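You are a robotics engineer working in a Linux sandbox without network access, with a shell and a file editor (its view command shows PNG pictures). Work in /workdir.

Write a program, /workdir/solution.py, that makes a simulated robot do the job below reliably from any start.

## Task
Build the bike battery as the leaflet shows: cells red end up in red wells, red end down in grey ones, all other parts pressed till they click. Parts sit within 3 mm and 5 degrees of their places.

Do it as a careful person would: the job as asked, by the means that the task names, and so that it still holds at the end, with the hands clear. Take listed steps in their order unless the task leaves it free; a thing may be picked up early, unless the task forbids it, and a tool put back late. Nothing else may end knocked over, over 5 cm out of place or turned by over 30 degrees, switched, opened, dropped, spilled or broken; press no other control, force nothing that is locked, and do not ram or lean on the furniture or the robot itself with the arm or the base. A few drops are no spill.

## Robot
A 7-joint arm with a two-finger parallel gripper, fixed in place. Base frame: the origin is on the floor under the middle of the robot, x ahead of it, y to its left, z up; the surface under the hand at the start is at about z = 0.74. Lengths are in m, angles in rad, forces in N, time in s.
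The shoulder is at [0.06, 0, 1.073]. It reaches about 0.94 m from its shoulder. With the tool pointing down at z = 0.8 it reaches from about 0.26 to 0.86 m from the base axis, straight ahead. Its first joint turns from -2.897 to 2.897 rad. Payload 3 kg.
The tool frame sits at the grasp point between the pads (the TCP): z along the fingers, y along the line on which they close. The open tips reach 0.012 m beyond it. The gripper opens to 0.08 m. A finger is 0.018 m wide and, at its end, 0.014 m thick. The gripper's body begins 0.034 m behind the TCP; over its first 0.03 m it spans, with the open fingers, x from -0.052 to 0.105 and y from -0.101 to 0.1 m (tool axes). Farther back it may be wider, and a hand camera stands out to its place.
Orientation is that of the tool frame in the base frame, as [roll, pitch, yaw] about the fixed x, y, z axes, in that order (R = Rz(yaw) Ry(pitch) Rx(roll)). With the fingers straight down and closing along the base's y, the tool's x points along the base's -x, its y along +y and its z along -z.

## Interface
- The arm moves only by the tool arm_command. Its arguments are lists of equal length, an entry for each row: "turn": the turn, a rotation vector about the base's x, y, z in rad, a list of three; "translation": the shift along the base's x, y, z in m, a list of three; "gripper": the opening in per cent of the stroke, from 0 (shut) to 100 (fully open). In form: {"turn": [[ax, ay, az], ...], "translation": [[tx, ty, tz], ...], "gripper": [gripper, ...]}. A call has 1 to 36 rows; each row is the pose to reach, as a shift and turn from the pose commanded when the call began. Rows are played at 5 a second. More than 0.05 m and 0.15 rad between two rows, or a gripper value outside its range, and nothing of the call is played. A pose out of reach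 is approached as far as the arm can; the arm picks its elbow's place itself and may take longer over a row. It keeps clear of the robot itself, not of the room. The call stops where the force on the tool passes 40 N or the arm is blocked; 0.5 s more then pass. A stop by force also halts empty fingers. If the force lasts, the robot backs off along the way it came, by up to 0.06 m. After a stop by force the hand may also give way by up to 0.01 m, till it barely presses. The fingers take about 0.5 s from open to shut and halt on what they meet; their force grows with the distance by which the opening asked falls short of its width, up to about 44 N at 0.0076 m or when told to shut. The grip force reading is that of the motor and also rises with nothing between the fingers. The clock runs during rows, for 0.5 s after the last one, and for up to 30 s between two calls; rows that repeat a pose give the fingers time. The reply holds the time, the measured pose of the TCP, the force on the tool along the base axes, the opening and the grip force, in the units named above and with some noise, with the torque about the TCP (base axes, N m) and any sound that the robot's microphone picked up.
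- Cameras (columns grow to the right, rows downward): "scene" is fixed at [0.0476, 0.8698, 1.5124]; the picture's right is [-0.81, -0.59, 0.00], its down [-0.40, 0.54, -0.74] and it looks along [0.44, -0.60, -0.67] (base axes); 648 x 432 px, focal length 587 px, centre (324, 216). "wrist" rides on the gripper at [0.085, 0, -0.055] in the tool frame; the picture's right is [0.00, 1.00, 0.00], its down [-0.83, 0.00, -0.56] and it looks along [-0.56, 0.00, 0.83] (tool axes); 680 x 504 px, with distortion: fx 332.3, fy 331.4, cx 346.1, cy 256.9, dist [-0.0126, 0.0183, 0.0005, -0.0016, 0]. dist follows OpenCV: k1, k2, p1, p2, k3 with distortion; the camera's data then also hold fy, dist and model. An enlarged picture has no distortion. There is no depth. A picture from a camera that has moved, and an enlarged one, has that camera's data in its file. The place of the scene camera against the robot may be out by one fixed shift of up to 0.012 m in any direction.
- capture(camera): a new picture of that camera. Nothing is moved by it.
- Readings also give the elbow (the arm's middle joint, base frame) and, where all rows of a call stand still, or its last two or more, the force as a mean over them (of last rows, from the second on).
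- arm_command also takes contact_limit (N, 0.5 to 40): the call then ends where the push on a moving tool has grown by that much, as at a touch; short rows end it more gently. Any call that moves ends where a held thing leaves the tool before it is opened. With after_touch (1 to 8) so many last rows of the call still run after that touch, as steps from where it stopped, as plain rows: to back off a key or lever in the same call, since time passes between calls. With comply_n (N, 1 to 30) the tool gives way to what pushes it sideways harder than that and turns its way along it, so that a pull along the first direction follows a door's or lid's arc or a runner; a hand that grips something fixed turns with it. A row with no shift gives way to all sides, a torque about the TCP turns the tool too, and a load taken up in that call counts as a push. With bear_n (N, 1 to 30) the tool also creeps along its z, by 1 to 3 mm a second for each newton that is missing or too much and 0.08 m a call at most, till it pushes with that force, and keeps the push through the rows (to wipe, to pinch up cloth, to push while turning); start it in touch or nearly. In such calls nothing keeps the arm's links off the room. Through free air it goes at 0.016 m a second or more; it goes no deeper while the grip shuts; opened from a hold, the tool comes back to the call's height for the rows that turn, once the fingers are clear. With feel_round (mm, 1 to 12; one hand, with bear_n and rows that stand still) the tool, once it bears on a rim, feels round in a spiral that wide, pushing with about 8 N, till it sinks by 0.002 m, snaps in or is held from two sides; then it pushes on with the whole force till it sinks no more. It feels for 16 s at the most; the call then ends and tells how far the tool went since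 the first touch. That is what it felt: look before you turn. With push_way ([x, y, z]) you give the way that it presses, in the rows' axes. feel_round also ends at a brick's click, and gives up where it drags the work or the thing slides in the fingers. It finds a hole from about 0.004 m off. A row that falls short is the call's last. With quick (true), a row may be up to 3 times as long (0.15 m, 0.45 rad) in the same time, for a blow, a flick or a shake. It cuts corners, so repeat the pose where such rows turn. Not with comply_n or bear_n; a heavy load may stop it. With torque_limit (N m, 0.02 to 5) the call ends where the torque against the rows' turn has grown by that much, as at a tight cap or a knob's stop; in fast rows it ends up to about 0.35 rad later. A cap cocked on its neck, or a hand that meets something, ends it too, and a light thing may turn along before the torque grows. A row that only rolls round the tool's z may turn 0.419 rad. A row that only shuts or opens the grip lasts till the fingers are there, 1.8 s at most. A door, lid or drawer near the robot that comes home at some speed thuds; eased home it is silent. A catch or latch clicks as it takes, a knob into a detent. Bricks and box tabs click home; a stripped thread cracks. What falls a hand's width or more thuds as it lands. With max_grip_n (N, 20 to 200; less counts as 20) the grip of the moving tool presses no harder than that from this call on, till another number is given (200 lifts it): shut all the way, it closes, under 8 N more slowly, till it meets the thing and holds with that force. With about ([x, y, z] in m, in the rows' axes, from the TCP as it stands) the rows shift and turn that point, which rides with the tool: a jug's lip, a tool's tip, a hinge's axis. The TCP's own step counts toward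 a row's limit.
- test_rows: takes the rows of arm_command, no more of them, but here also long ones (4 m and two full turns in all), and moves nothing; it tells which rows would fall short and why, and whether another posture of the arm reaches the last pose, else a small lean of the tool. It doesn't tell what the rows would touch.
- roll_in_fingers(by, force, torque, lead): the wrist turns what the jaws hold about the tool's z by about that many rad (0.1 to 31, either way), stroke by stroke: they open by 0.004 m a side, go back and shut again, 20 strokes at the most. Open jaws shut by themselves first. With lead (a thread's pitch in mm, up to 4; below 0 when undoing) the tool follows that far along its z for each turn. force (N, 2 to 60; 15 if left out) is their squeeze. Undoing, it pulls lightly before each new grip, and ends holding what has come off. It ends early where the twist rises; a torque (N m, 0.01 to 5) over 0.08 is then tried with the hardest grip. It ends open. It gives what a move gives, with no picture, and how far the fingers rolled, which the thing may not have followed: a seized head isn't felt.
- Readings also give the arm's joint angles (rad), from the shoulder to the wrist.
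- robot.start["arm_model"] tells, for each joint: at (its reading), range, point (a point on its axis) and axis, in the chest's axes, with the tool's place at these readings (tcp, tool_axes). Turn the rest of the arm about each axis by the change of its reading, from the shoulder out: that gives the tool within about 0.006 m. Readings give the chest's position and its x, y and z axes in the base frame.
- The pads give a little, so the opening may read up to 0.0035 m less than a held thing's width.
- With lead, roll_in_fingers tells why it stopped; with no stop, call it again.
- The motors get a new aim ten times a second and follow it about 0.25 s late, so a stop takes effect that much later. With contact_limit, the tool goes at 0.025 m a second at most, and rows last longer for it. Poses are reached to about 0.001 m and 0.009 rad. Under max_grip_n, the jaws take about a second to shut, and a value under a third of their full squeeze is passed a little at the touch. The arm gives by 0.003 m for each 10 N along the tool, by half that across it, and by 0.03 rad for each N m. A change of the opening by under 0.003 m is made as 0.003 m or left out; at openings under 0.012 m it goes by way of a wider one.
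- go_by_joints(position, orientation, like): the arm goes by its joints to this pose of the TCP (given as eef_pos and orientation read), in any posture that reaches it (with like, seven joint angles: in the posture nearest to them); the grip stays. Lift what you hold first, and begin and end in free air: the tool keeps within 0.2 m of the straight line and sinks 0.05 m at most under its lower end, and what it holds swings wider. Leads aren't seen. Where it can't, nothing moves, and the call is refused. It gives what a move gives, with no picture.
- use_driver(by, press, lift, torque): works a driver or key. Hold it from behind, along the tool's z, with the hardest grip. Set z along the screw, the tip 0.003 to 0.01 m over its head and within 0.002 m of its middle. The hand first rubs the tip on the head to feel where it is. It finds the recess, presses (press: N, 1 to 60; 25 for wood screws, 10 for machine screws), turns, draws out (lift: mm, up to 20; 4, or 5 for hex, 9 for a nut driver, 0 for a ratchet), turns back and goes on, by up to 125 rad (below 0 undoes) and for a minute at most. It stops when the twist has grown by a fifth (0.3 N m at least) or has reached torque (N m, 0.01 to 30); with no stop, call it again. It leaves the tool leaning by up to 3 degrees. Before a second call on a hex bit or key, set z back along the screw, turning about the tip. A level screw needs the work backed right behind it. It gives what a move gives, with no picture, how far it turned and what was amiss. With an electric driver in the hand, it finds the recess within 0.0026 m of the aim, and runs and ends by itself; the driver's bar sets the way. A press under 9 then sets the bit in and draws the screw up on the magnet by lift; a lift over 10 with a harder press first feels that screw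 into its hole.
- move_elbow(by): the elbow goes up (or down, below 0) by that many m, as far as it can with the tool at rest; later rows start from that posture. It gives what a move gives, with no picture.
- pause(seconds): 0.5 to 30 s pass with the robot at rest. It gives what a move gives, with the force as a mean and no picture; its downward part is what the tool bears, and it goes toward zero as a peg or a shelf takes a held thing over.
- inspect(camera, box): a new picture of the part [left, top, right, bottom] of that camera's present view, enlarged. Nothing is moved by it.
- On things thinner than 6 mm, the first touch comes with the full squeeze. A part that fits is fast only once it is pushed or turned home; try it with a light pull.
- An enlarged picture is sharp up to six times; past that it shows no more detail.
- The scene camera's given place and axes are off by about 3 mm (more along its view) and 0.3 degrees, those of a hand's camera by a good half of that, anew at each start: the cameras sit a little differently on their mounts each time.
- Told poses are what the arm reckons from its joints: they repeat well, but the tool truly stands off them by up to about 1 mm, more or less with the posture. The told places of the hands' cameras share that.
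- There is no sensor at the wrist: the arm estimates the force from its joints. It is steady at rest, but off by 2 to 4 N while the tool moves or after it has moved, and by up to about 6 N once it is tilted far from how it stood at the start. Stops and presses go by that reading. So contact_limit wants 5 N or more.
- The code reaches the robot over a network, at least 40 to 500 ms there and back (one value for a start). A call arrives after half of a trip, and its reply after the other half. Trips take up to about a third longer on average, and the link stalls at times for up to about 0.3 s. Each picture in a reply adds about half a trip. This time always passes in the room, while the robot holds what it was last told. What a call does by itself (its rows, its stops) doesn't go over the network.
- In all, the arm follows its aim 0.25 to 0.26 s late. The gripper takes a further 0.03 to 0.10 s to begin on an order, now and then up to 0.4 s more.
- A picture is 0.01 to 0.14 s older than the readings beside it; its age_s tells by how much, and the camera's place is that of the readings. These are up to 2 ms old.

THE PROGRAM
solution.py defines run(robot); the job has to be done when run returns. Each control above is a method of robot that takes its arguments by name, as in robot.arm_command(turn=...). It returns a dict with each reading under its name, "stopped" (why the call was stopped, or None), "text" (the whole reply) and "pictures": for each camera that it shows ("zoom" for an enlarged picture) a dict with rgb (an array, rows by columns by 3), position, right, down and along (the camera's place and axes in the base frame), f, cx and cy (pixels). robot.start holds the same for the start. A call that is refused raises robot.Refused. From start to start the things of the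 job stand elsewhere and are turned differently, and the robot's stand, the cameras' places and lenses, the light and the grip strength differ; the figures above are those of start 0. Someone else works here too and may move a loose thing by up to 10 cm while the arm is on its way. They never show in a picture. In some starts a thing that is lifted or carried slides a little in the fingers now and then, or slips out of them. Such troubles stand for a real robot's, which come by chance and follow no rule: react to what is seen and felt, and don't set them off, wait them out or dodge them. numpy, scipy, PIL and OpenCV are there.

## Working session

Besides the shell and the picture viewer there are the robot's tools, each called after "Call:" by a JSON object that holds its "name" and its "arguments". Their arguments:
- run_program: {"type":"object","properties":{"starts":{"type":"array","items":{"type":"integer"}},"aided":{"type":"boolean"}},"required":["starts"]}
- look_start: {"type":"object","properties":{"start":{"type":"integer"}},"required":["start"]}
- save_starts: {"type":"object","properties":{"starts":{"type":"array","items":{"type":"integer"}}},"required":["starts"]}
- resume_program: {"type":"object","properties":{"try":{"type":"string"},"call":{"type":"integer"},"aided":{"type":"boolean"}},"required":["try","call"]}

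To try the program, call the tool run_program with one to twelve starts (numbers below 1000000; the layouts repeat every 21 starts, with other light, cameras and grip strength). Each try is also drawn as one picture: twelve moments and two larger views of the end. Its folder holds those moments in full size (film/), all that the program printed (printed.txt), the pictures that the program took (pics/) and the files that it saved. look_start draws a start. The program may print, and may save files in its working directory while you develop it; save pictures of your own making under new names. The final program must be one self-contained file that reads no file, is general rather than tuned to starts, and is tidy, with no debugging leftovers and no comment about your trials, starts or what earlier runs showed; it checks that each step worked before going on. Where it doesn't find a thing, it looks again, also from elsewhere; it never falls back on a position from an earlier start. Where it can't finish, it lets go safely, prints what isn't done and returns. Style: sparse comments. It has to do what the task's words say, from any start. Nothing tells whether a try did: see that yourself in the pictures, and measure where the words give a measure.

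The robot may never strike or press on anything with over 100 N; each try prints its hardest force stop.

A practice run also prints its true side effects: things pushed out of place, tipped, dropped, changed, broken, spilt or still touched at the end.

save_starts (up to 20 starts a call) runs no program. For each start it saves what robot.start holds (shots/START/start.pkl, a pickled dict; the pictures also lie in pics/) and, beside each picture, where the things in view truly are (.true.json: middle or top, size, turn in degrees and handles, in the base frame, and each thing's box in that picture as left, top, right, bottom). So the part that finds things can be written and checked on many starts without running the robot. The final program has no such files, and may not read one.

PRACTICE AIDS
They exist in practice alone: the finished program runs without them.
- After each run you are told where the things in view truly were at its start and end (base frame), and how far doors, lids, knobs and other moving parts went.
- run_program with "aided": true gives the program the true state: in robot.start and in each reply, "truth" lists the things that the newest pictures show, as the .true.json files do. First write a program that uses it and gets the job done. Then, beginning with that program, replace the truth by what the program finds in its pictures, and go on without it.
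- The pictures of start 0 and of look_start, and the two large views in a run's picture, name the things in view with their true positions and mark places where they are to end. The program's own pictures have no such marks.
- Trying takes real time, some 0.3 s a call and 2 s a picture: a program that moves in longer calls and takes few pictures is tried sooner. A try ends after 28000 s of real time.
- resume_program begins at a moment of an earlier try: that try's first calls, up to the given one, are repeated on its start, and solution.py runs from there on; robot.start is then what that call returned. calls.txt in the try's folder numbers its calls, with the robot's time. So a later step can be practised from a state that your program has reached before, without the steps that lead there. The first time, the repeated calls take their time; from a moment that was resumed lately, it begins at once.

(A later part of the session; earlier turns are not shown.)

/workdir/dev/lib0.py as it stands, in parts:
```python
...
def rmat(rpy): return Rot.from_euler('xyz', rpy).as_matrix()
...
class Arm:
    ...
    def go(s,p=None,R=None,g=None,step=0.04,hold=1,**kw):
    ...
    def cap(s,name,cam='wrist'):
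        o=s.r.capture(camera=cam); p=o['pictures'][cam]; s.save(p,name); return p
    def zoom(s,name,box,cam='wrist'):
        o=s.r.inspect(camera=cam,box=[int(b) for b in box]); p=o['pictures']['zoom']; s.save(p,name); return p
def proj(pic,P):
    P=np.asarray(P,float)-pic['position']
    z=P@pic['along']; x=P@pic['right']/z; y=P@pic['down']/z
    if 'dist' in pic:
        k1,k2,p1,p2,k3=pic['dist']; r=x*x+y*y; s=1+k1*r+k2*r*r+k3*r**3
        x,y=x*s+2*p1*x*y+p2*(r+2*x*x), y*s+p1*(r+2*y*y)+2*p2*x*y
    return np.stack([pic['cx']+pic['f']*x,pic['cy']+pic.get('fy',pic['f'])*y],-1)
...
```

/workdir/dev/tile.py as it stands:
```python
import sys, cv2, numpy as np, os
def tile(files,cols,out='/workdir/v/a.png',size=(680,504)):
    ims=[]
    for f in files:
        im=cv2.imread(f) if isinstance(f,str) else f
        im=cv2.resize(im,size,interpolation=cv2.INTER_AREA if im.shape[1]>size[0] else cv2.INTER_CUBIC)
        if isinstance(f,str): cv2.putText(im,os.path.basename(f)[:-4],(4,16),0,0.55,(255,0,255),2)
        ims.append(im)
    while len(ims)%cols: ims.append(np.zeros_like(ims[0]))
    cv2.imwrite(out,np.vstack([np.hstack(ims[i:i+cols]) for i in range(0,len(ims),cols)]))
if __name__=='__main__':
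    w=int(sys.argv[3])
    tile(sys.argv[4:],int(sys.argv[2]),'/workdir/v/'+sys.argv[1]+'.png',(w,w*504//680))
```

View /workdir/v/a.png

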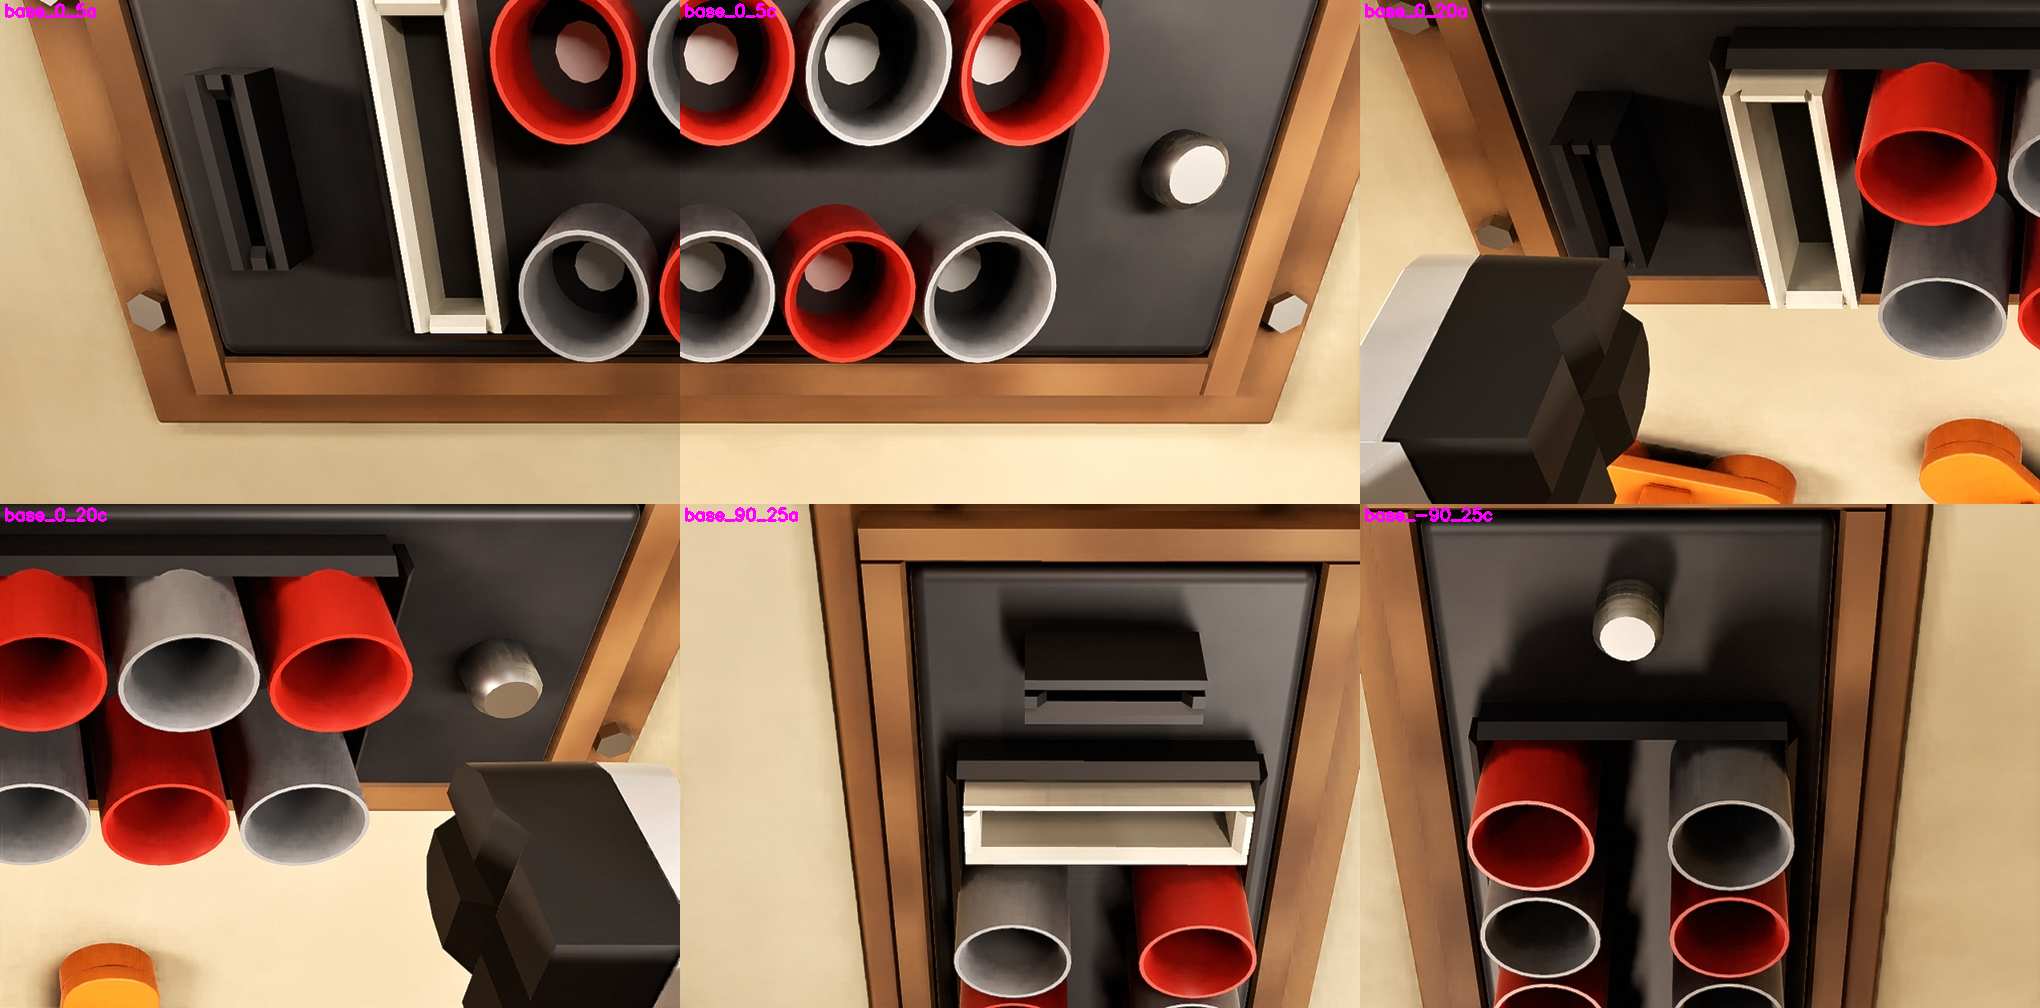

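View /workdir/v/b.png

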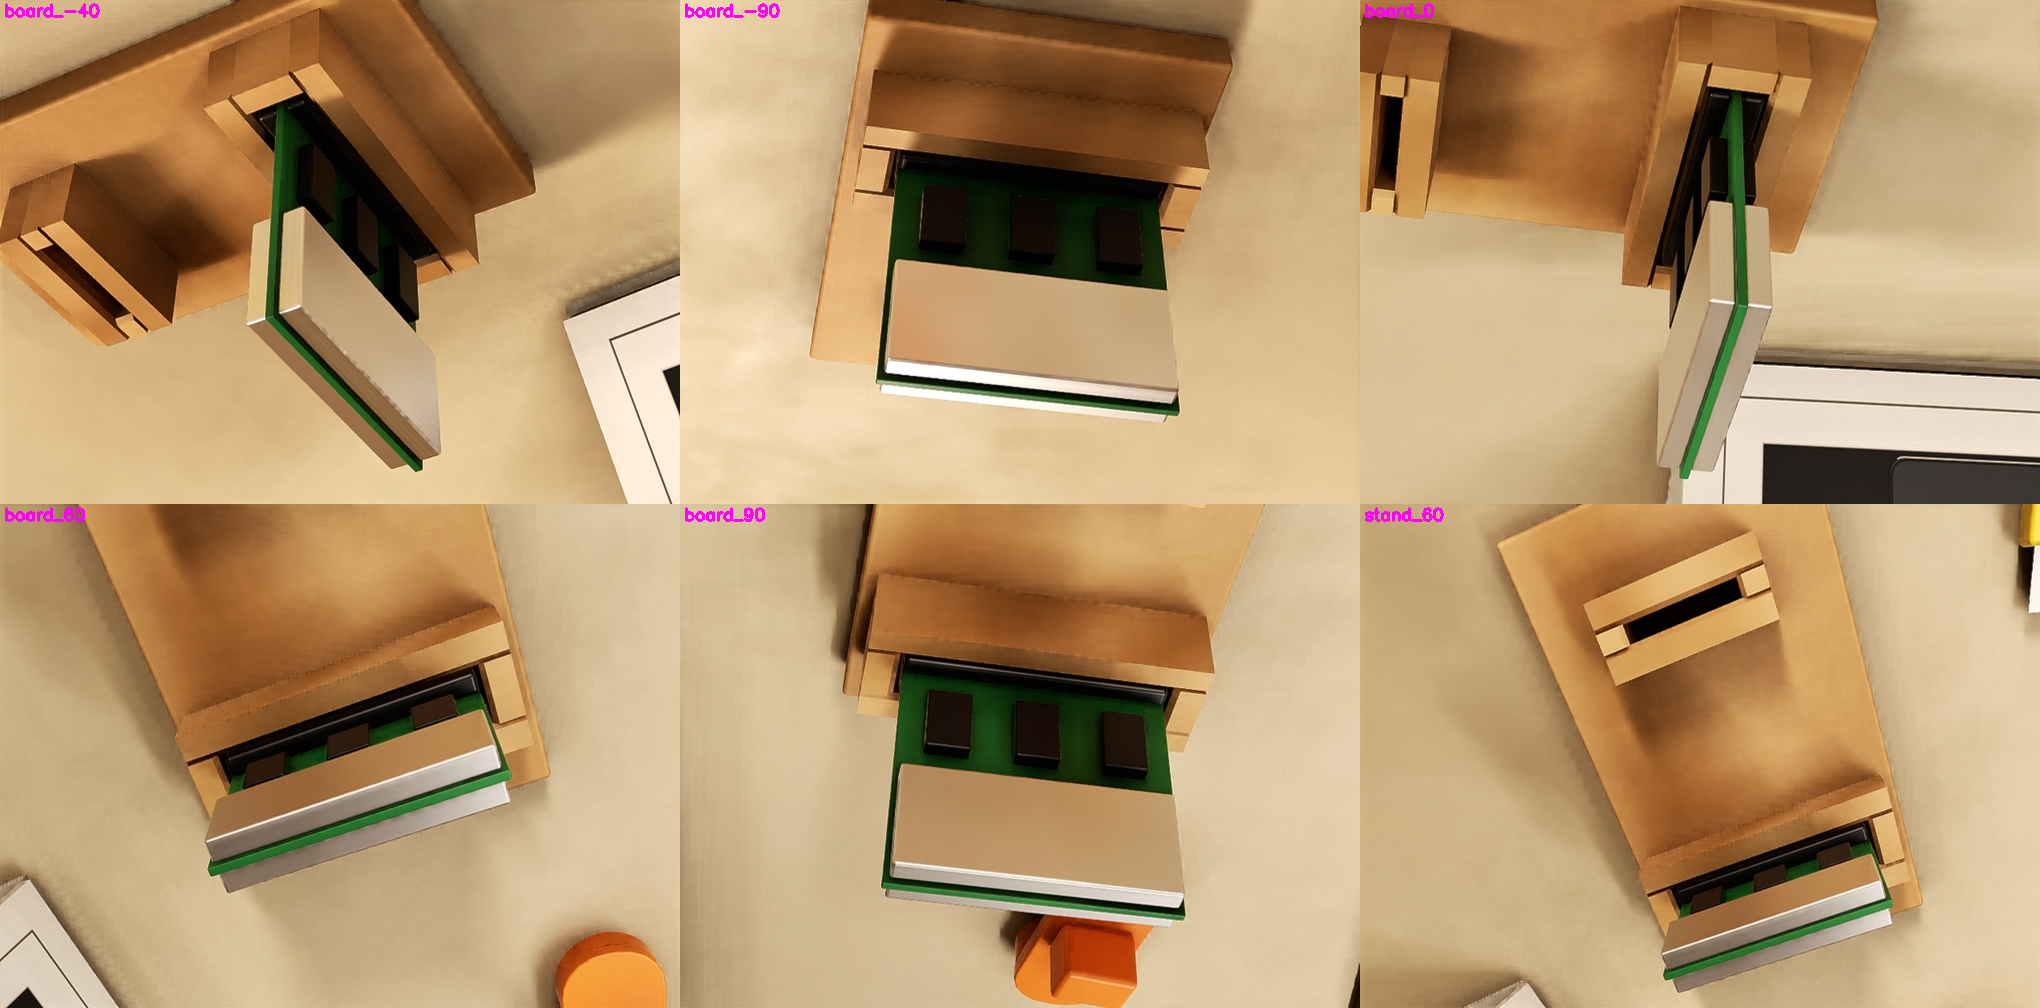

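```bash
cd /workdir/runs/003*; python3 ../../dev/tile.py a 4 500 fuse_*.png bridge_*.png cap_*.png hand1.png leafw4.png;  python3 ../../dev/tile.py b 3 600 lid_*.png leafw.png
```

```text
(no output)
```

View /workdir/v/a.png

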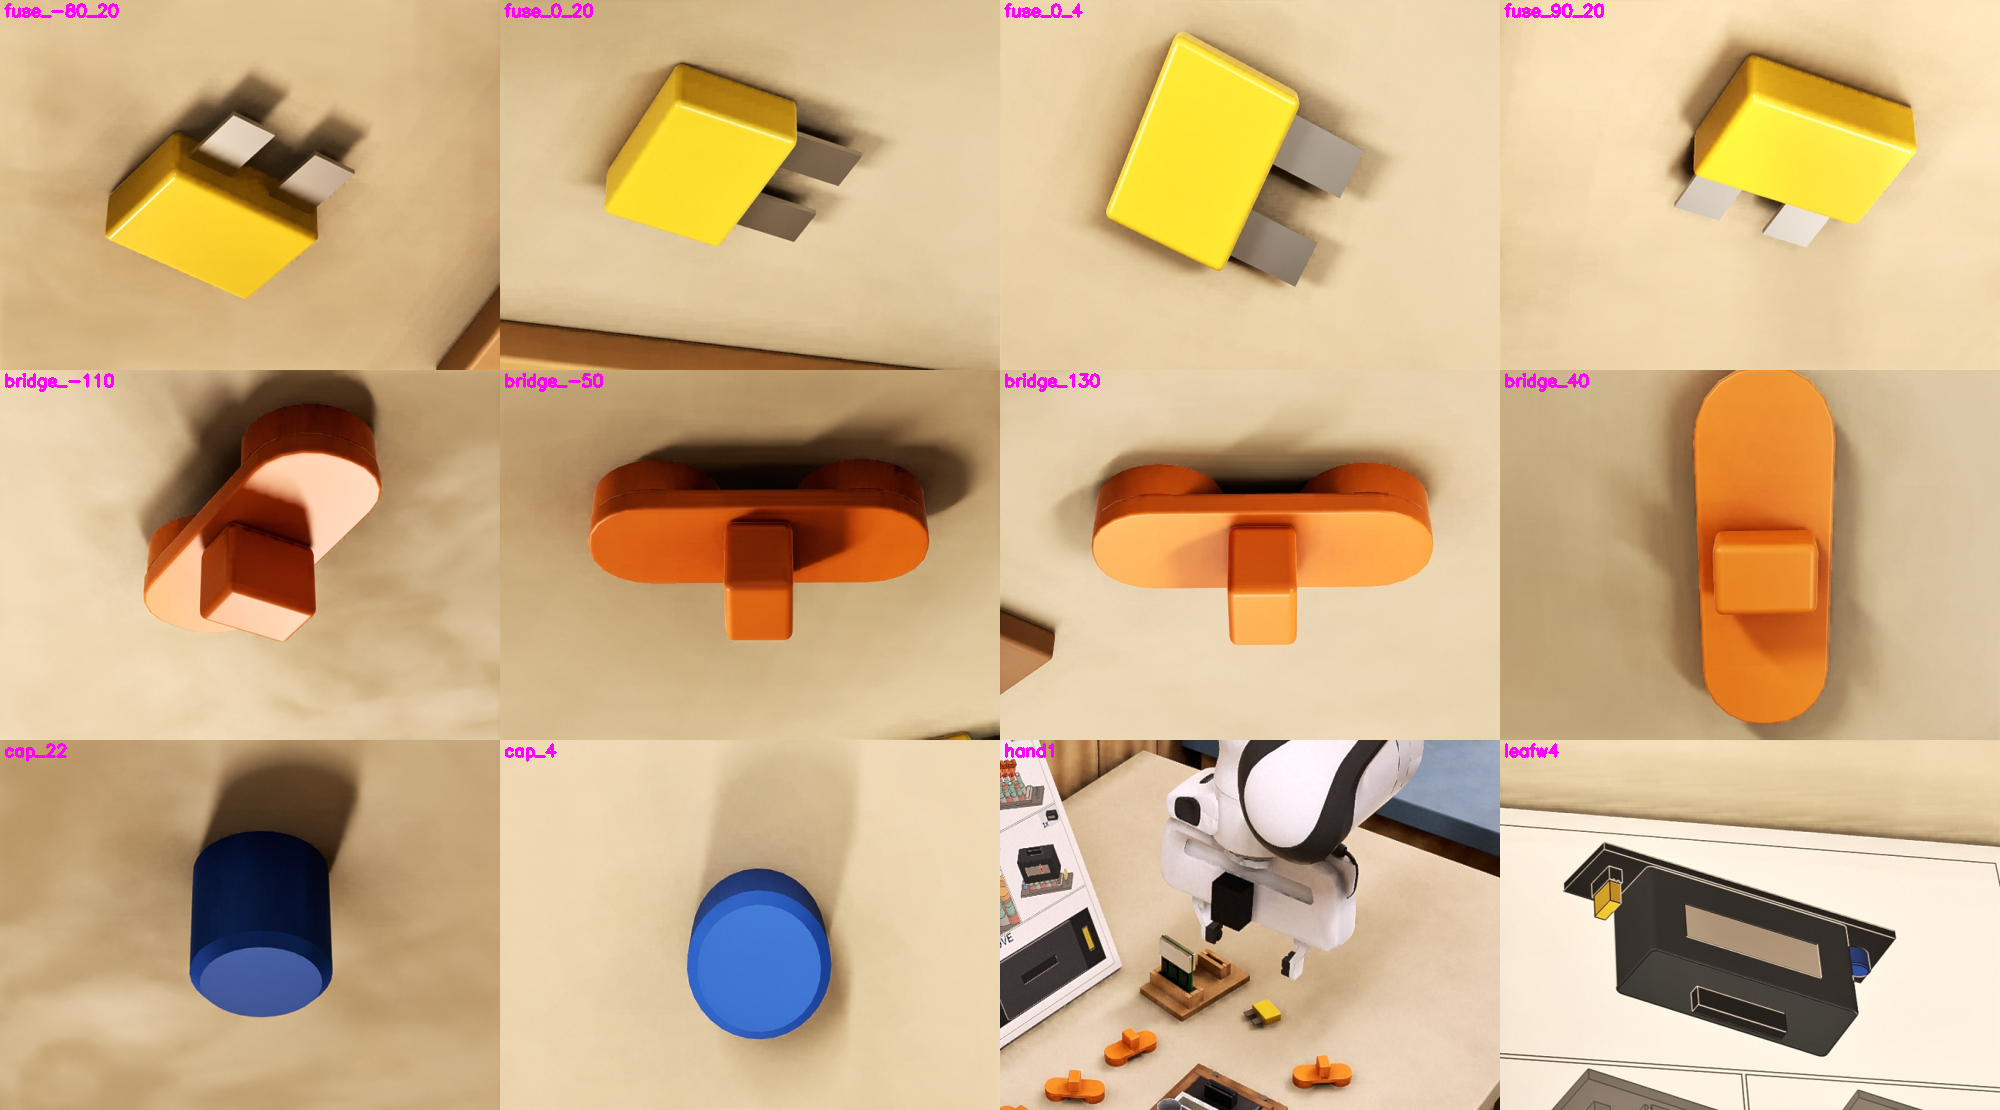

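View /workdir/v/b.png

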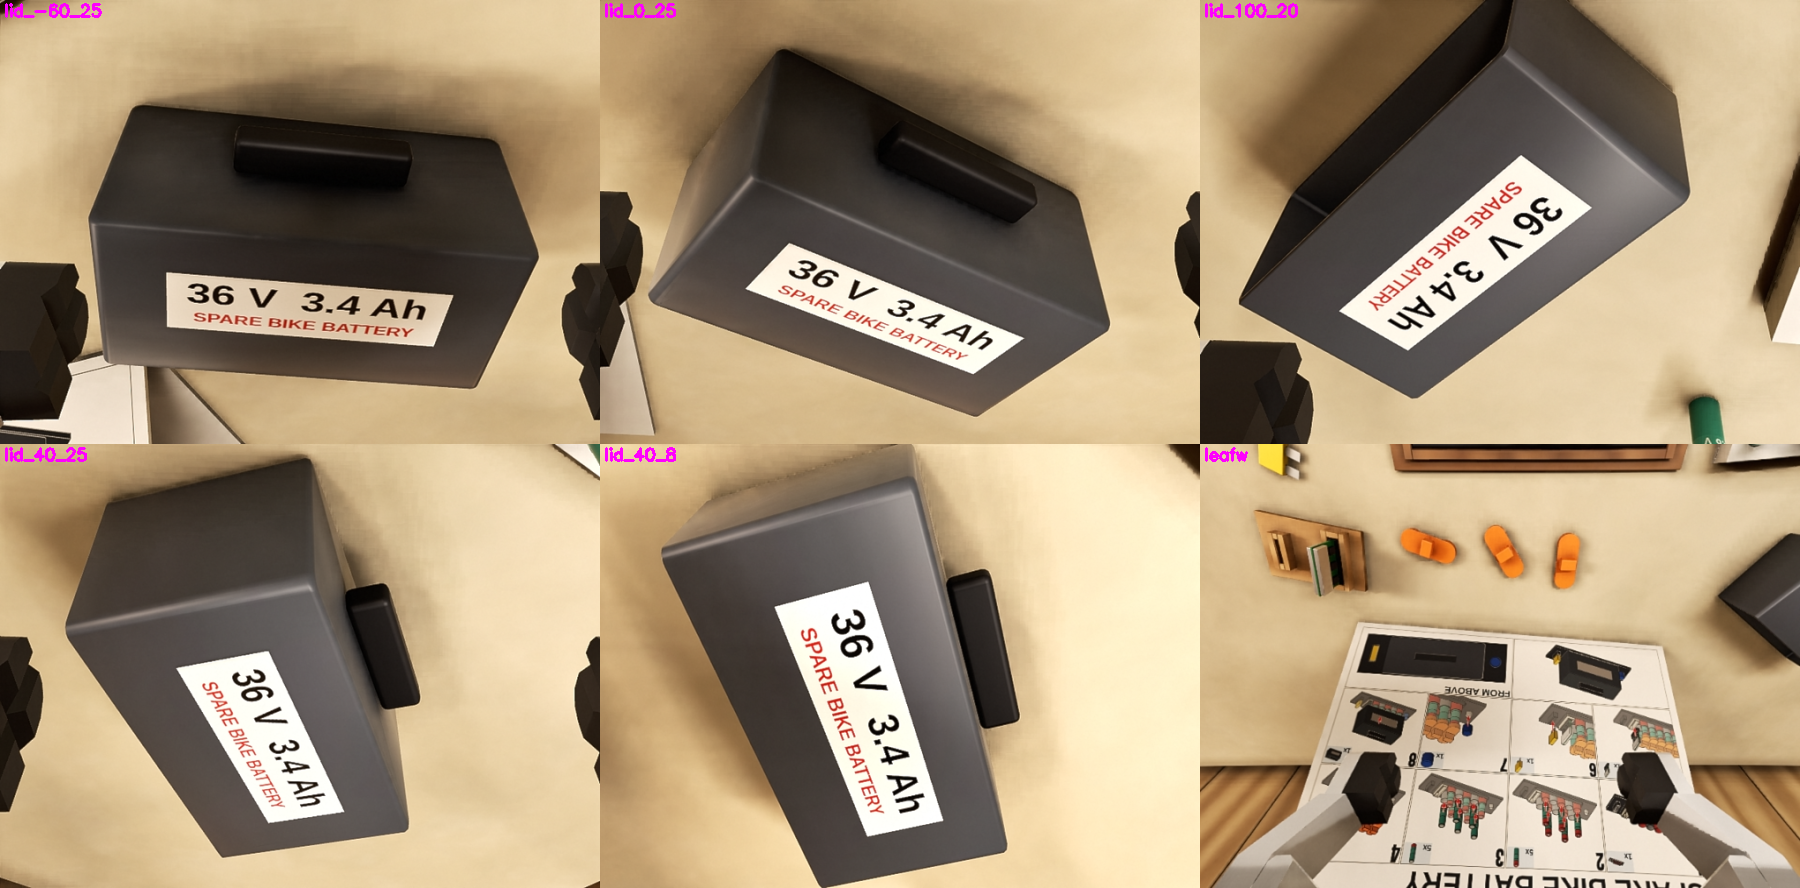

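```bash
cd /workdir; cat dev/lib0.py > solution.py; cat >> solution.py <<'EOF'
def run(robot):
    a=Arm(robot)
    s=robot.start['pictures']['scene']
    P=s['position']+0.62*s['along']
    def shot(n,size,c):
        u=proj(s,c); h=s['f']*size/2/((c-s['position'])@s['along']); w=h*2/3
        a.zoom(n,[u[0]-h,u[1]-w,u[0]+h,u[1]+w],'scene')
    for n,x in [('side',s['right']),('front',-s['along']),('side2',-s['right']),('back',s['along'])]:
        z=s['down']; R=np.stack([x,np.cross(z,x),z],1); R=Rot.from_matrix(R).as_matrix()
        try:
            o=robot.go_by_joints(position=P.tolist(),orientation=Rot.from_matrix(R).as_euler('xyz').tolist())
        except robot.Refused as e:
            print('refused',n,e); continue
        print(o['text']); a.last=o; a.p=P.copy(); a.R=R
        pickle.dump(o,open(n+'_o.pkl','wb'))
        shot(n+'_big',0.6,P-0.12*z); shot(n+'_mid',0.25,P-0.04*z); shot(n+'_fine',0.12,P-0.015*z)
        if n=='front':
            o=a.go(g=0,hold=4); print(o['text']); shot('shut',0.12,P-0.015*z); a.cap('wshut')
            o=a.go(g=40,hold=4); print(o['text']); a.cap('w40')
            o=a.go(g=100,hold=4); a.cap('w100')
    o=robot.test_rows(turn=[[0,0,0]]*2,translation=[[0,0,-0.1],[0.1,0,-0.1]],gripper=[100]*2); print({k:v for k,v in o.items()})
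    o=robot.test_rows(turn=[[0,0,0]]*2,translation=[[0,0,-0.1],[0.6,0,-0.1]],gripper=[100]*2); print({k:v for k,v in o.items()})
    o=robot.go_by_joints(position=[0.5,0,1.0],orientation=[3.1416,0,3.1416],like=[0.5,0,-0.5,2.4,0,0.8,0]); print(o['text'])
    o=robot.go_by_joints(position=[0.5,0,1.0],orientation=[3.1416,0,3.1416],like=[0.,0,0,2.4,0,0.8,0]); print(o['text'])
    o=robot.go_by_joints(position=[0.5,0,0.95],orientation=[3.1416,0,3.1416],like=[0.,0,0,2.4,0,0.8,0]); print(o['text'])
EOF
```

```text
(no output)
```

Call:
{"name": "run_program", "arguments": {"starts": [0]}}

```text
start 0: the program crashed; ended at 3 s after 2 calls; force stops 0; side effects: none; picture: runs/004_start0/film.png
truly, at the start (base frame, m): battery cell middle [0.434, 0.574, 0.772], turned -21.0 degrees; battery cell middle [0.591, 0.678, 0.772], turned 74.0 degrees; battery cell middle [0.516, 0.519, 0.776], turned -13.0 degrees; battery cell middle [0.564, 0.521, 0.776], turned 24.0 degrees; battery cell middle [0.374, 0.441, 0.772], turned 147.0 degrees; battery cell middle [0.566, 0.473, 0.776], turned 98.0 degrees; battery cell middle [0.52, 0.423, 0.776], turned 135.0 degrees; battery cell middle [0.568, 0.425, 0.776], turned 172.0 degrees; battery cell middle [0.38, 0.275, 0.772], turned -13.0 degrees; battery cell middle [0.57, 0.377, 0.776], turned -114.0 degrees; cell bridge middle [0.686, 0.22, 0.751], turned -91.0 degrees; cell bridge middle [0.675, 0.146, 0.751], turned -58.0 degrees; cell bridge middle [0.481, -0.027, 0.751], turned -49.0 degrees; cell bridge middle [0.668, 0.059, 0.751], turned 161.0 degrees; cell bridge middle [0.632, -0.29, 0.751], turned -87.0 degrees; control board middle [0.683, -0.045, 0.776], turned -101.0 degrees
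truly, at the end (base frame, m): battery cell middle [0.434, 0.574, 0.772], turned -21.0 degrees; battery cell middle [0.591, 0.678, 0.772], turned 74.0 degrees; battery cell middle [0.516, 0.519, 0.776], turned -13.0 degrees; battery cell middle [0.564, 0.521, 0.776], turned 24.0 degrees; battery cell middle [0.374, 0.441, 0.772], turned 147.0 degrees; battery cell middle [0.566, 0.473, 0.776], turned 98.0 degrees; battery cell middle [0.52, 0.423, 0.776], turned 135.0 degrees; battery cell middle [0.568, 0.425, 0.776], turned 172.0 degrees; battery cell middle [0.38, 0.275, 0.772], turned -13.0 degrees; battery cell middle [0.57, 0.377, 0.776], turned -114.0 degrees; cell bridge middle [0.686, 0.22, 0.751], turned -91.0 degrees; cell bridge middle [0.675, 0.146, 0.751], turned -58.0 degrees; cell bridge middle [0.481, -0.027, 0.751], turned -49.0 degrees; cell bridge middle [0.632, -0.29, 0.751], turned -87.0 degrees; plug-in fuse middle [0.586, -0.075, 0.744], turned 64.0 degrees; socket cap middle [0.41, 0.078, 0.749], turned -54.0 degrees
time: 2.3
eef_pos: [0.3182, 0.5009, 1.0948]
orientation: [2.403, -0.001, -2.508]
wrist_force: [-1.3, -0.4, 0.4]
torque: [-0.03, 0.03, 0.14]
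gripper_width: 0.0799
gripper_force: 0.1
joint angles: [0.902, -0.047, 0.021, 2.173, 0.887, 0.988, -0.211]
elbow: [0.0999, 0.0541, 1.3929]
chest position: [0.0, 0.0001, 1.0728]
chest axes: [[1.0, 0.0001, 0.0], [-0.0001, 1.0, 0.0], [0.0, 0.0, 1.0]]
Traceback (most recent call last):
  File "solution.py", line 71, in run
    shot(n+'_big',0.6,P-0.12*z); shot(n+'_mid',0.25,P-0.04*z); shot(n+'_fine',0.12,P-0.015*z)
    ~~~~^^^^^^^^^^^^^^^^^^^^^^^
  File "solution.py", line 62, in shot
    a.zoom(n,[u[0]-h,u[1]-w,u[0]+h,u[1]+w],'scene')
    ~~~~~~^^^^^^^^^^^^^^^^^^^^^^^^^^^^^^^^^^^^^^^^^
  File "solution.py", line 28, in zoom
    o=s.r.inspect(camera=cam,box=[int(b) for b in box]); p=o['pictures']['zoom']; s.save(p,name); return p
Refused: -86 is not a number from 0 to 432
```

```bash
cd /workdir; grep -v "chest\|elbow\|torque" runs/004*/printed.txt | cut -c1-700; cat runs/004*/calls.txt | grep -v inspect; ls runs/004*/*.png
```

```text
time: 2.3
eef_pos: [0.3182, 0.5009, 1.0948]
orientation: [2.403, -0.001, -2.508]
wrist_force: [-1.3, -0.4, 0.4]
gripper_width: 0.0799
gripper_force: 0.1
joint angles: [0.902, -0.047, 0.021, 2.173, 0.887, 0.988, -0.211]
Traceback (most recent call last):
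  File "solution.py", line 71, in run
    shot(n+'_big',0.6,P-0.12*z); shot(n+'_mid',0.25,P-0.04*z); shot(n+'_fine',0.12,P-0.015*z)
    ~~~~^^^^^^^^^^^^^^^^^^^^^^^
  File "solution.py", line 62, in shot
    a.zoom(n,[u[0]-h,u[1]-w,u[0]+h,u[1]+w],'scene')
    ~~~~~~^^^^^^^^^^^^^^^^^^^^^^^^^^^^^^^^^^^^^^^^^
  File "solution.py", line 28, in zoom
    o=s.r.inspect(camera=cam,box=[int(b) for b in box]); p=o['pictures']['zoom']; s.save(p,name); return p
Refused: -86 is not a number from 0 to 432
1 2.3 s go_by_joints
runs/004_start0/film.png
```

```bash
cd /workdir; python3 - <<'EOF'
s=open('solution.py').read()
s=s.replace("w=h*2/3\n","w=h*2/3; u=np.clip(u,[h,w],[648-h,432-w])\n").replace("P=s['position']+0.62*s['along']","P=s['position']+0.62*s['along']+0.1*s['down']").replace("shot(n+'_big',0.6","shot(n+'_big',0.55")
s=s.replace("    def shot(","    v=P-0.03*s['down']-s['position']; v/=np.linalg.norm(v); dn=np.cross(v,s['right'])\n    def shot(").replace("-s['along'])","-v)").replace("('back',s['along'])","('back',v)").replace("z=s['down']; R","z=dn; R").replace("((c-s['position'])@-v)","((c-s['position'])@s['along'])")
open('solution.py','w').write(s)
EOF
tail -32 solution.py | head -16
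```

```text
    h=min(h,338); w=h*504/680
    u[0]=np.clip(u[0],h,680-h); u[1]=np.clip(u[1],w,504-w)
    return a.zoom(name,[u[0]-h,u[1]-w,u[0]+h,u[1]+w])
def look(a,P,az,dist,z):
    az=np.radians(az); d=np.array([np.cos(az),np.sin(az),0]); p=np.array(P)-(dist-0.085)*d; p[2]=z
    goyaw(a,p,az)
def run(robot):
    a=Arm(robot)
    s=robot.start['pictures']['scene']
    P=s['position']+0.62*s['along']+0.1*s['down']
    v=P-0.03*s['down']-s['position']; v/=np.linalg.norm(v); dn=np.cross(v,s['right'])
    def shot(n,size,c):
        u=proj(s,c); h=s['f']*size/2/((c-s['position'])@s['along']); w=h*2/3; u=np.clip(u,[h,w],[648-h,432-w])
        a.zoom(n,[u[0]-h,u[1]-w,u[0]+h,u[1]+w],'scene')
    for n,x in [('side',s['right']),('front',-v),('side2',-s['right']),('back',v)]:
        z=dn; R=np.stack([x,np.cross(z,x),z],1); R=Rot.from_matrix(R).as_matrix()
```

Call:
{"name": "run_program", "arguments": {"starts": [0]}}

```text
start 0: the program ran to its end; ended at 43 s after 28 calls; force stops 0; side effects: none; picture: runs/005_start0/film.png
truly, at the start (base frame, m): battery cell middle [0.434, 0.574, 0.772], turned -21.0 degrees; battery cell middle [0.591, 0.678, 0.772], turned 74.0 degrees; battery cell middle [0.516, 0.519, 0.776], turned -13.0 degrees; battery cell middle [0.564, 0.521, 0.776], turned 24.0 degrees; battery cell middle [0.374, 0.441, 0.772], turned 147.0 degrees; battery cell middle [0.566, 0.473, 0.776], turned 98.0 degrees; battery cell middle [0.52, 0.423, 0.776], turned 135.0 degrees; battery cell middle [0.568, 0.425, 0.776], turned 172.0 degrees; battery cell middle [0.38, 0.275, 0.772], turned -13.0 degrees; battery cell middle [0.57, 0.377, 0.776], turned -114.0 degrees; cell bridge middle [0.686, 0.22, 0.751], turned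 -91.0 degrees; cell bridge middle [0.675, 0.146, 0.751], turned -58.0 degrees; cell bridge middle [0.481, -0.027, 0.751], turned -49.0 degrees; cell bridge middle [0.668, 0.059, 0.751], turned 161.0 degrees; cell bridge middle [0.632, -0.29, 0.751], turned -87.0 degrees; control board middle [0.683, -0.045, 0.776], turned -101.0 degrees
truly, at the end (base frame, m): battery cell middle [0.434, 0.574, 0.772], turned -21.0 degrees; battery cell middle [0.591, 0.678, 0.772], turned 74.0 degrees; battery cell middle [0.516, 0.519, 0.776], turned -13.0 degrees; battery cell middle [0.564, 0.521, 0.776], turned 24.0 degrees; battery cell middle [0.374, 0.441, 0.772], turned 147.0 degrees; battery cell middle [0.566, 0.473, 0.776], turned 98.0 degrees; battery cell middle [0.52, 0.423, 0.776], turned 135.0 degrees; battery cell middle [0.568, 0.425, 0.776], turned 172.0 degrees; battery cell middle [0.38, 0.275, 0.772], turned -13.0 degrees; battery cell middle [0.57, 0.377, 0.776], turned -114.0 degrees; cell bridge middle [0.686, 0.22, 0.751], turned -91.0 degrees; cell bridge middle [0.675, 0.146, 0.751], turned -58.0 degrees; cell bridge middle [0.481, -0.027, 0.751], turned -49.0 degrees; cell bridge middle [0.668, 0.059, 0.751], turned 161.0 degrees; cell bridge middle [0.632, -0.29, 0.751], turned -87.0 degrees; control board middle [0.683, -0.045, 0.776], turned -101.0 degrees
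52, 1.154]
elbow: [0.12, 0.105, 1.3761]
joints allow a turn about the tool's z of: [0.873, -4.712]
chest position: [0.0, 0.0001, 1.0728]
chest axes: [[1.0, 0.0, 0.0], [0.0, 1.0, 0.0], [0.0, 0.0, 1.0]]
time: 27.2
eef_pos: [0.2793, 0.5551, 1.0203]
orientation: [-2.29, -0.002, 0.634]
wrist_force: [-0.5, 1.6, -0.5]
torque: [0.01, 0.32, 0.15]
gripper_width: 0.0796
gripper_force: 0.2
joint angles: [-0.002, 0.25, 1.101, 2.196, 0.956, 0.679, -3.456]
elbow: [0.174, 0.0731, 1.37]
chest position: [0.0, 0.0001, 1.0728]
chest axes: [[1.0, 0.0, 0.0], [0.0, 1.0, 0.0], [0.0, 0.0, 1.0]]
time: 32.4
eef_pos: [0.2785, 0.555, 1.0206]
orientation: [-3.14, 0.853, -0.937]
wrist_force: [-1.2, 1.1, -1.0]
torque: [-0.18, 0.31, 0.07]
gripper_width: 0.0796
gripper_force: 0.2
joint angles: [1.061, 0.122, -0.016, 2.173, 1.173, 0.848, -1.988]
elbow: [0.1199, 0.105, 1.376]
chest position: [0.0, 0.0001, 1.0728]
chest axes: [[1.0, 0.0, 0.0], [0.0, 1.0, 0.0], [0.0, 0.0, 1.0]]
{'stopped': None, 'text': 'every row is in reach', 'every row is in reach': '', 'pictures': {}}
{'stopped': None, 'text': 'would fall short: row 2 (row 2: the arm is stretched; short by 0.229 m and 0.0 rad; no clear posture reaches the last pose from here)', 'would fall short': 'row 2 (row 2: the arm is stretched; short by 0.229 m and 0.0 rad; no clear posture reaches the last pose from here)', 'pictures': {}}
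time: 39.3
eef_pos: [0.5001, -0.0006, 0.9997]
orientation: [-3.14, 0.002, 3.14]
wrist_force: [-0.6, 1.8, -0.3]
torque: [-0.31, 0.0, 0.01]
gripper_width: 0.0796
gripper_force: 0.1
joint angles: [0.394, -0.244, -0.394, 2.52, -0.126, 0.85, 0.098]
elbow: [0.0701, -0.0299, 1.3981]
chest position: [0.0, 0.0001, 1.0728]
chest axes: [[1.0, 0.0, 0.0], [0.0, 1.0, 0.0], [0.0, 0.0, 1.0]]
time: 41.1
eef_pos: [0.5003, -0.0001, 0.9998]
orientation: [-3.14, 0.0, -3.142]
wrist_force: [0.8, 0.9, -0.4]
torque: [-0.21, 0.1, 0.15]
gripper_width: 0.0796
gripper_force: 0.0
joint angles: [0.007, -0.225, -0.007, 2.52, -0.003, 0.846, 0.003]
elbow: [0.0699, 0.0, 1.399]
chest position: [0.0, 0.0001, 1.0728]
chest axes: [[1.0, 0.0, 0.0], [0.0, 1.0, 0.0], [0.0, 0.0, 1.0]]
time: 42.4
eef_pos: [0.4996, -0.0002, 0.9499]
orientation: [-3.14, 0.0, 3.14]
wrist_force: [-1.4, 0.3, 0.7]
torque: [-0.16, 0.0, 0.18]
gripper_width: 0.0796
gripper_force: 0.0
joint angles: [0.009, -0.129, -0.009, 2.569, -0.005, 0.702, 0.003]
elbow: [0.1009, -0.0001, 1.3969]
chest position: [0.0, 0.0001, 1.0728]
chest axes: [[1.0, 0.0, 0.0], [0.0, 1.0, 0.0], [0.0, 0.0, 1.0]]
```

```bash
cd /workdir; grep -v "chest\|elbow\|torque\|wrist_force" runs/005*/printed.txt | cut -c1-700 | head -44; cat runs/005*/calls.txt | grep -v inspect; ls runs/005*/*.png
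```

```text
time: 2.7
eef_pos: [0.2786, 0.5549, 1.0206]
orientation: [2.293, 0.0, -2.508]
gripper_width: 0.0799
gripper_force: 0.1
joint angles: [0.789, 0.127, 0.267, 2.175, 1.136, 0.819, -0.4]
time: 8.0
eef_pos: [0.2791, 0.5554, 1.0208]
orientation: [-3.14, -0.853, 2.203]
gripper_width: 0.0799
gripper_force: 0.2
joint angles: [1.066, 0.126, -0.023, 2.169, 1.171, 0.852, 1.157]
time: 12.5
eef_pos: [0.2791, 0.5553, 1.0207]
orientation: [-3.141, -0.853, 2.205]
mean force: [-1.47, 1.44, 0.27]
gripper_width: 0.0
gripper_force: 33.3
joint angles: [1.065, 0.126, -0.021, 2.169, 1.171, 0.852, 1.154]
joints allow a turn about the tool's z of: [0.873, -4.712]
time: 16.1
eef_pos: [0.2791, 0.5553, 1.0207]
orientation: [-3.141, -0.853, 2.205]
mean force: [-1.46, 1.48, 0.27]
gripper_width: 0.032
gripper_force: 0.0
joint angles: [1.065, 0.126, -0.021, 2.169, 1.171, 0.852, 1.154]
joints allow a turn about the tool's z of: [0.873, -4.712]
time: 27.2
eef_pos: [0.2793, 0.5551, 1.0203]
orientation: [-2.29, -0.002, 0.634]
gripper_width: 0.0796
gripper_force: 0.2
joint angles: [-0.002, 0.25, 1.101, 2.196, 0.956, 0.679, -3.456]
time: 32.4
eef_pos: [0.2785, 0.555, 1.0206]
orientation: [-3.14, 0.853, -0.937]
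gripper_width: 0.0796
gripper_force: 0.2
joint angles: [1.061, 0.122, -0.016, 2.173, 1.173, 0.848, -1.988]
{'stopped': None, 'text': 'every row is in reach', 'every row is in reach': '', 'pictures': {}}
{'stopped': None, 'text': 'would fall short: row 2 (row 2: the arm is stretched; short by 0.229 m and 0.0 rad; no clear posture reaches the last pose from here)', 'would fall short': 'row 2 (row 2: the arm is stretched; short by 0.229 m and 0.0 rad; no clear posture reaches the last pose from here)', 'pictures': {}}
time: 39.3
eef_pos: [0.5001, -0.0006, 0.9997]
1 2.7 s go_by_joints
5 8.0 s go_by_joints
9 12.5 s arm_command
11 13.7 s capture
12 16.1 s arm_command
13 16.6 s capture
14 19.2 s arm_command
15 19.6 s capture
16 27.2 s go_by_joints
20 32.4 s go_by_joints
24 34.9 s test_rows
25 35.3 s test_rows
26 39.3 s go_by_joints
27 41.1 s go_by_joints
28 42.4 s go_by_joints
runs/005_start0/back_big.png
runs/005_start0/back_fine.png
runs/005_start0/back_mid.png
runs/005_start0/film.png
runs/005_start0/front_big.png
runs/005_start0/front_fine.png
runs/005_start0/front_mid.png
runs/005_start0/shut.png
runs/005_start0/side2_big.png
runs/005_start0/side2_fine.png
runs/005_start0/side2_mid.png
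runs/005_start0/side_big.png
runs/005_start0/side_fine.png
runs/005_start0/side_mid.png
runs/005_start0/w100.png
runs/005_start0/w40.png
runs/005_start0/wshut.png
```

```bash
cd /workdir; cat > dev/hand.py <<'EOF'
import sys; sys.path.insert(0,'dev')
from lib0 import *
from tile import tile
d='runs/005_start0/'
out=[]
for n,ax,kind,step in [('side',0,'big',0.05),('side',0,'mid',0.01),('side',0,'fine',0.01),('front',1,'big',0.05),('front',1,'mid',0.01),('front',1,'fine',0.01)]:
    o=pickle.load(open(d+n+'_o.pkl','rb')); pic=pickle.load(open(d+f'{n}_{kind}.pkl','rb')); im=cv2.imread(d+f'{n}_{kind}.png')
    R=rmat(o['orientation']); p=np.array(o['eef_pos'])
    g=np.arange(-30,31)*step
    ov=im.copy()
    for k in g:
        if abs(k)>0.4: continue
        for a,b in [((k,-0.4),(k,0.1)),((-0.3,k),(0.3,k))]:
            u=[proj(pic,p+R[:,ax]*q[0]+R[:,2]*q[1]) for q in (a,b)]
            m=round(k/step)
            cv2.line(ov,tuple(np.int32(u[0]*16)),tuple(np.int32(u[1]*16)),(0,0,255) if m==0 else (255,0,0) if m%5==0 else (0,160,0),1,cv2.LINE_AA,4)
    out.append(cv2.addWeighted(im,0.55,ov,0.45,0))
tile(out,3,size=(648,432))
EOF
python3 dev/hand.py
```

```text
(no output)
```

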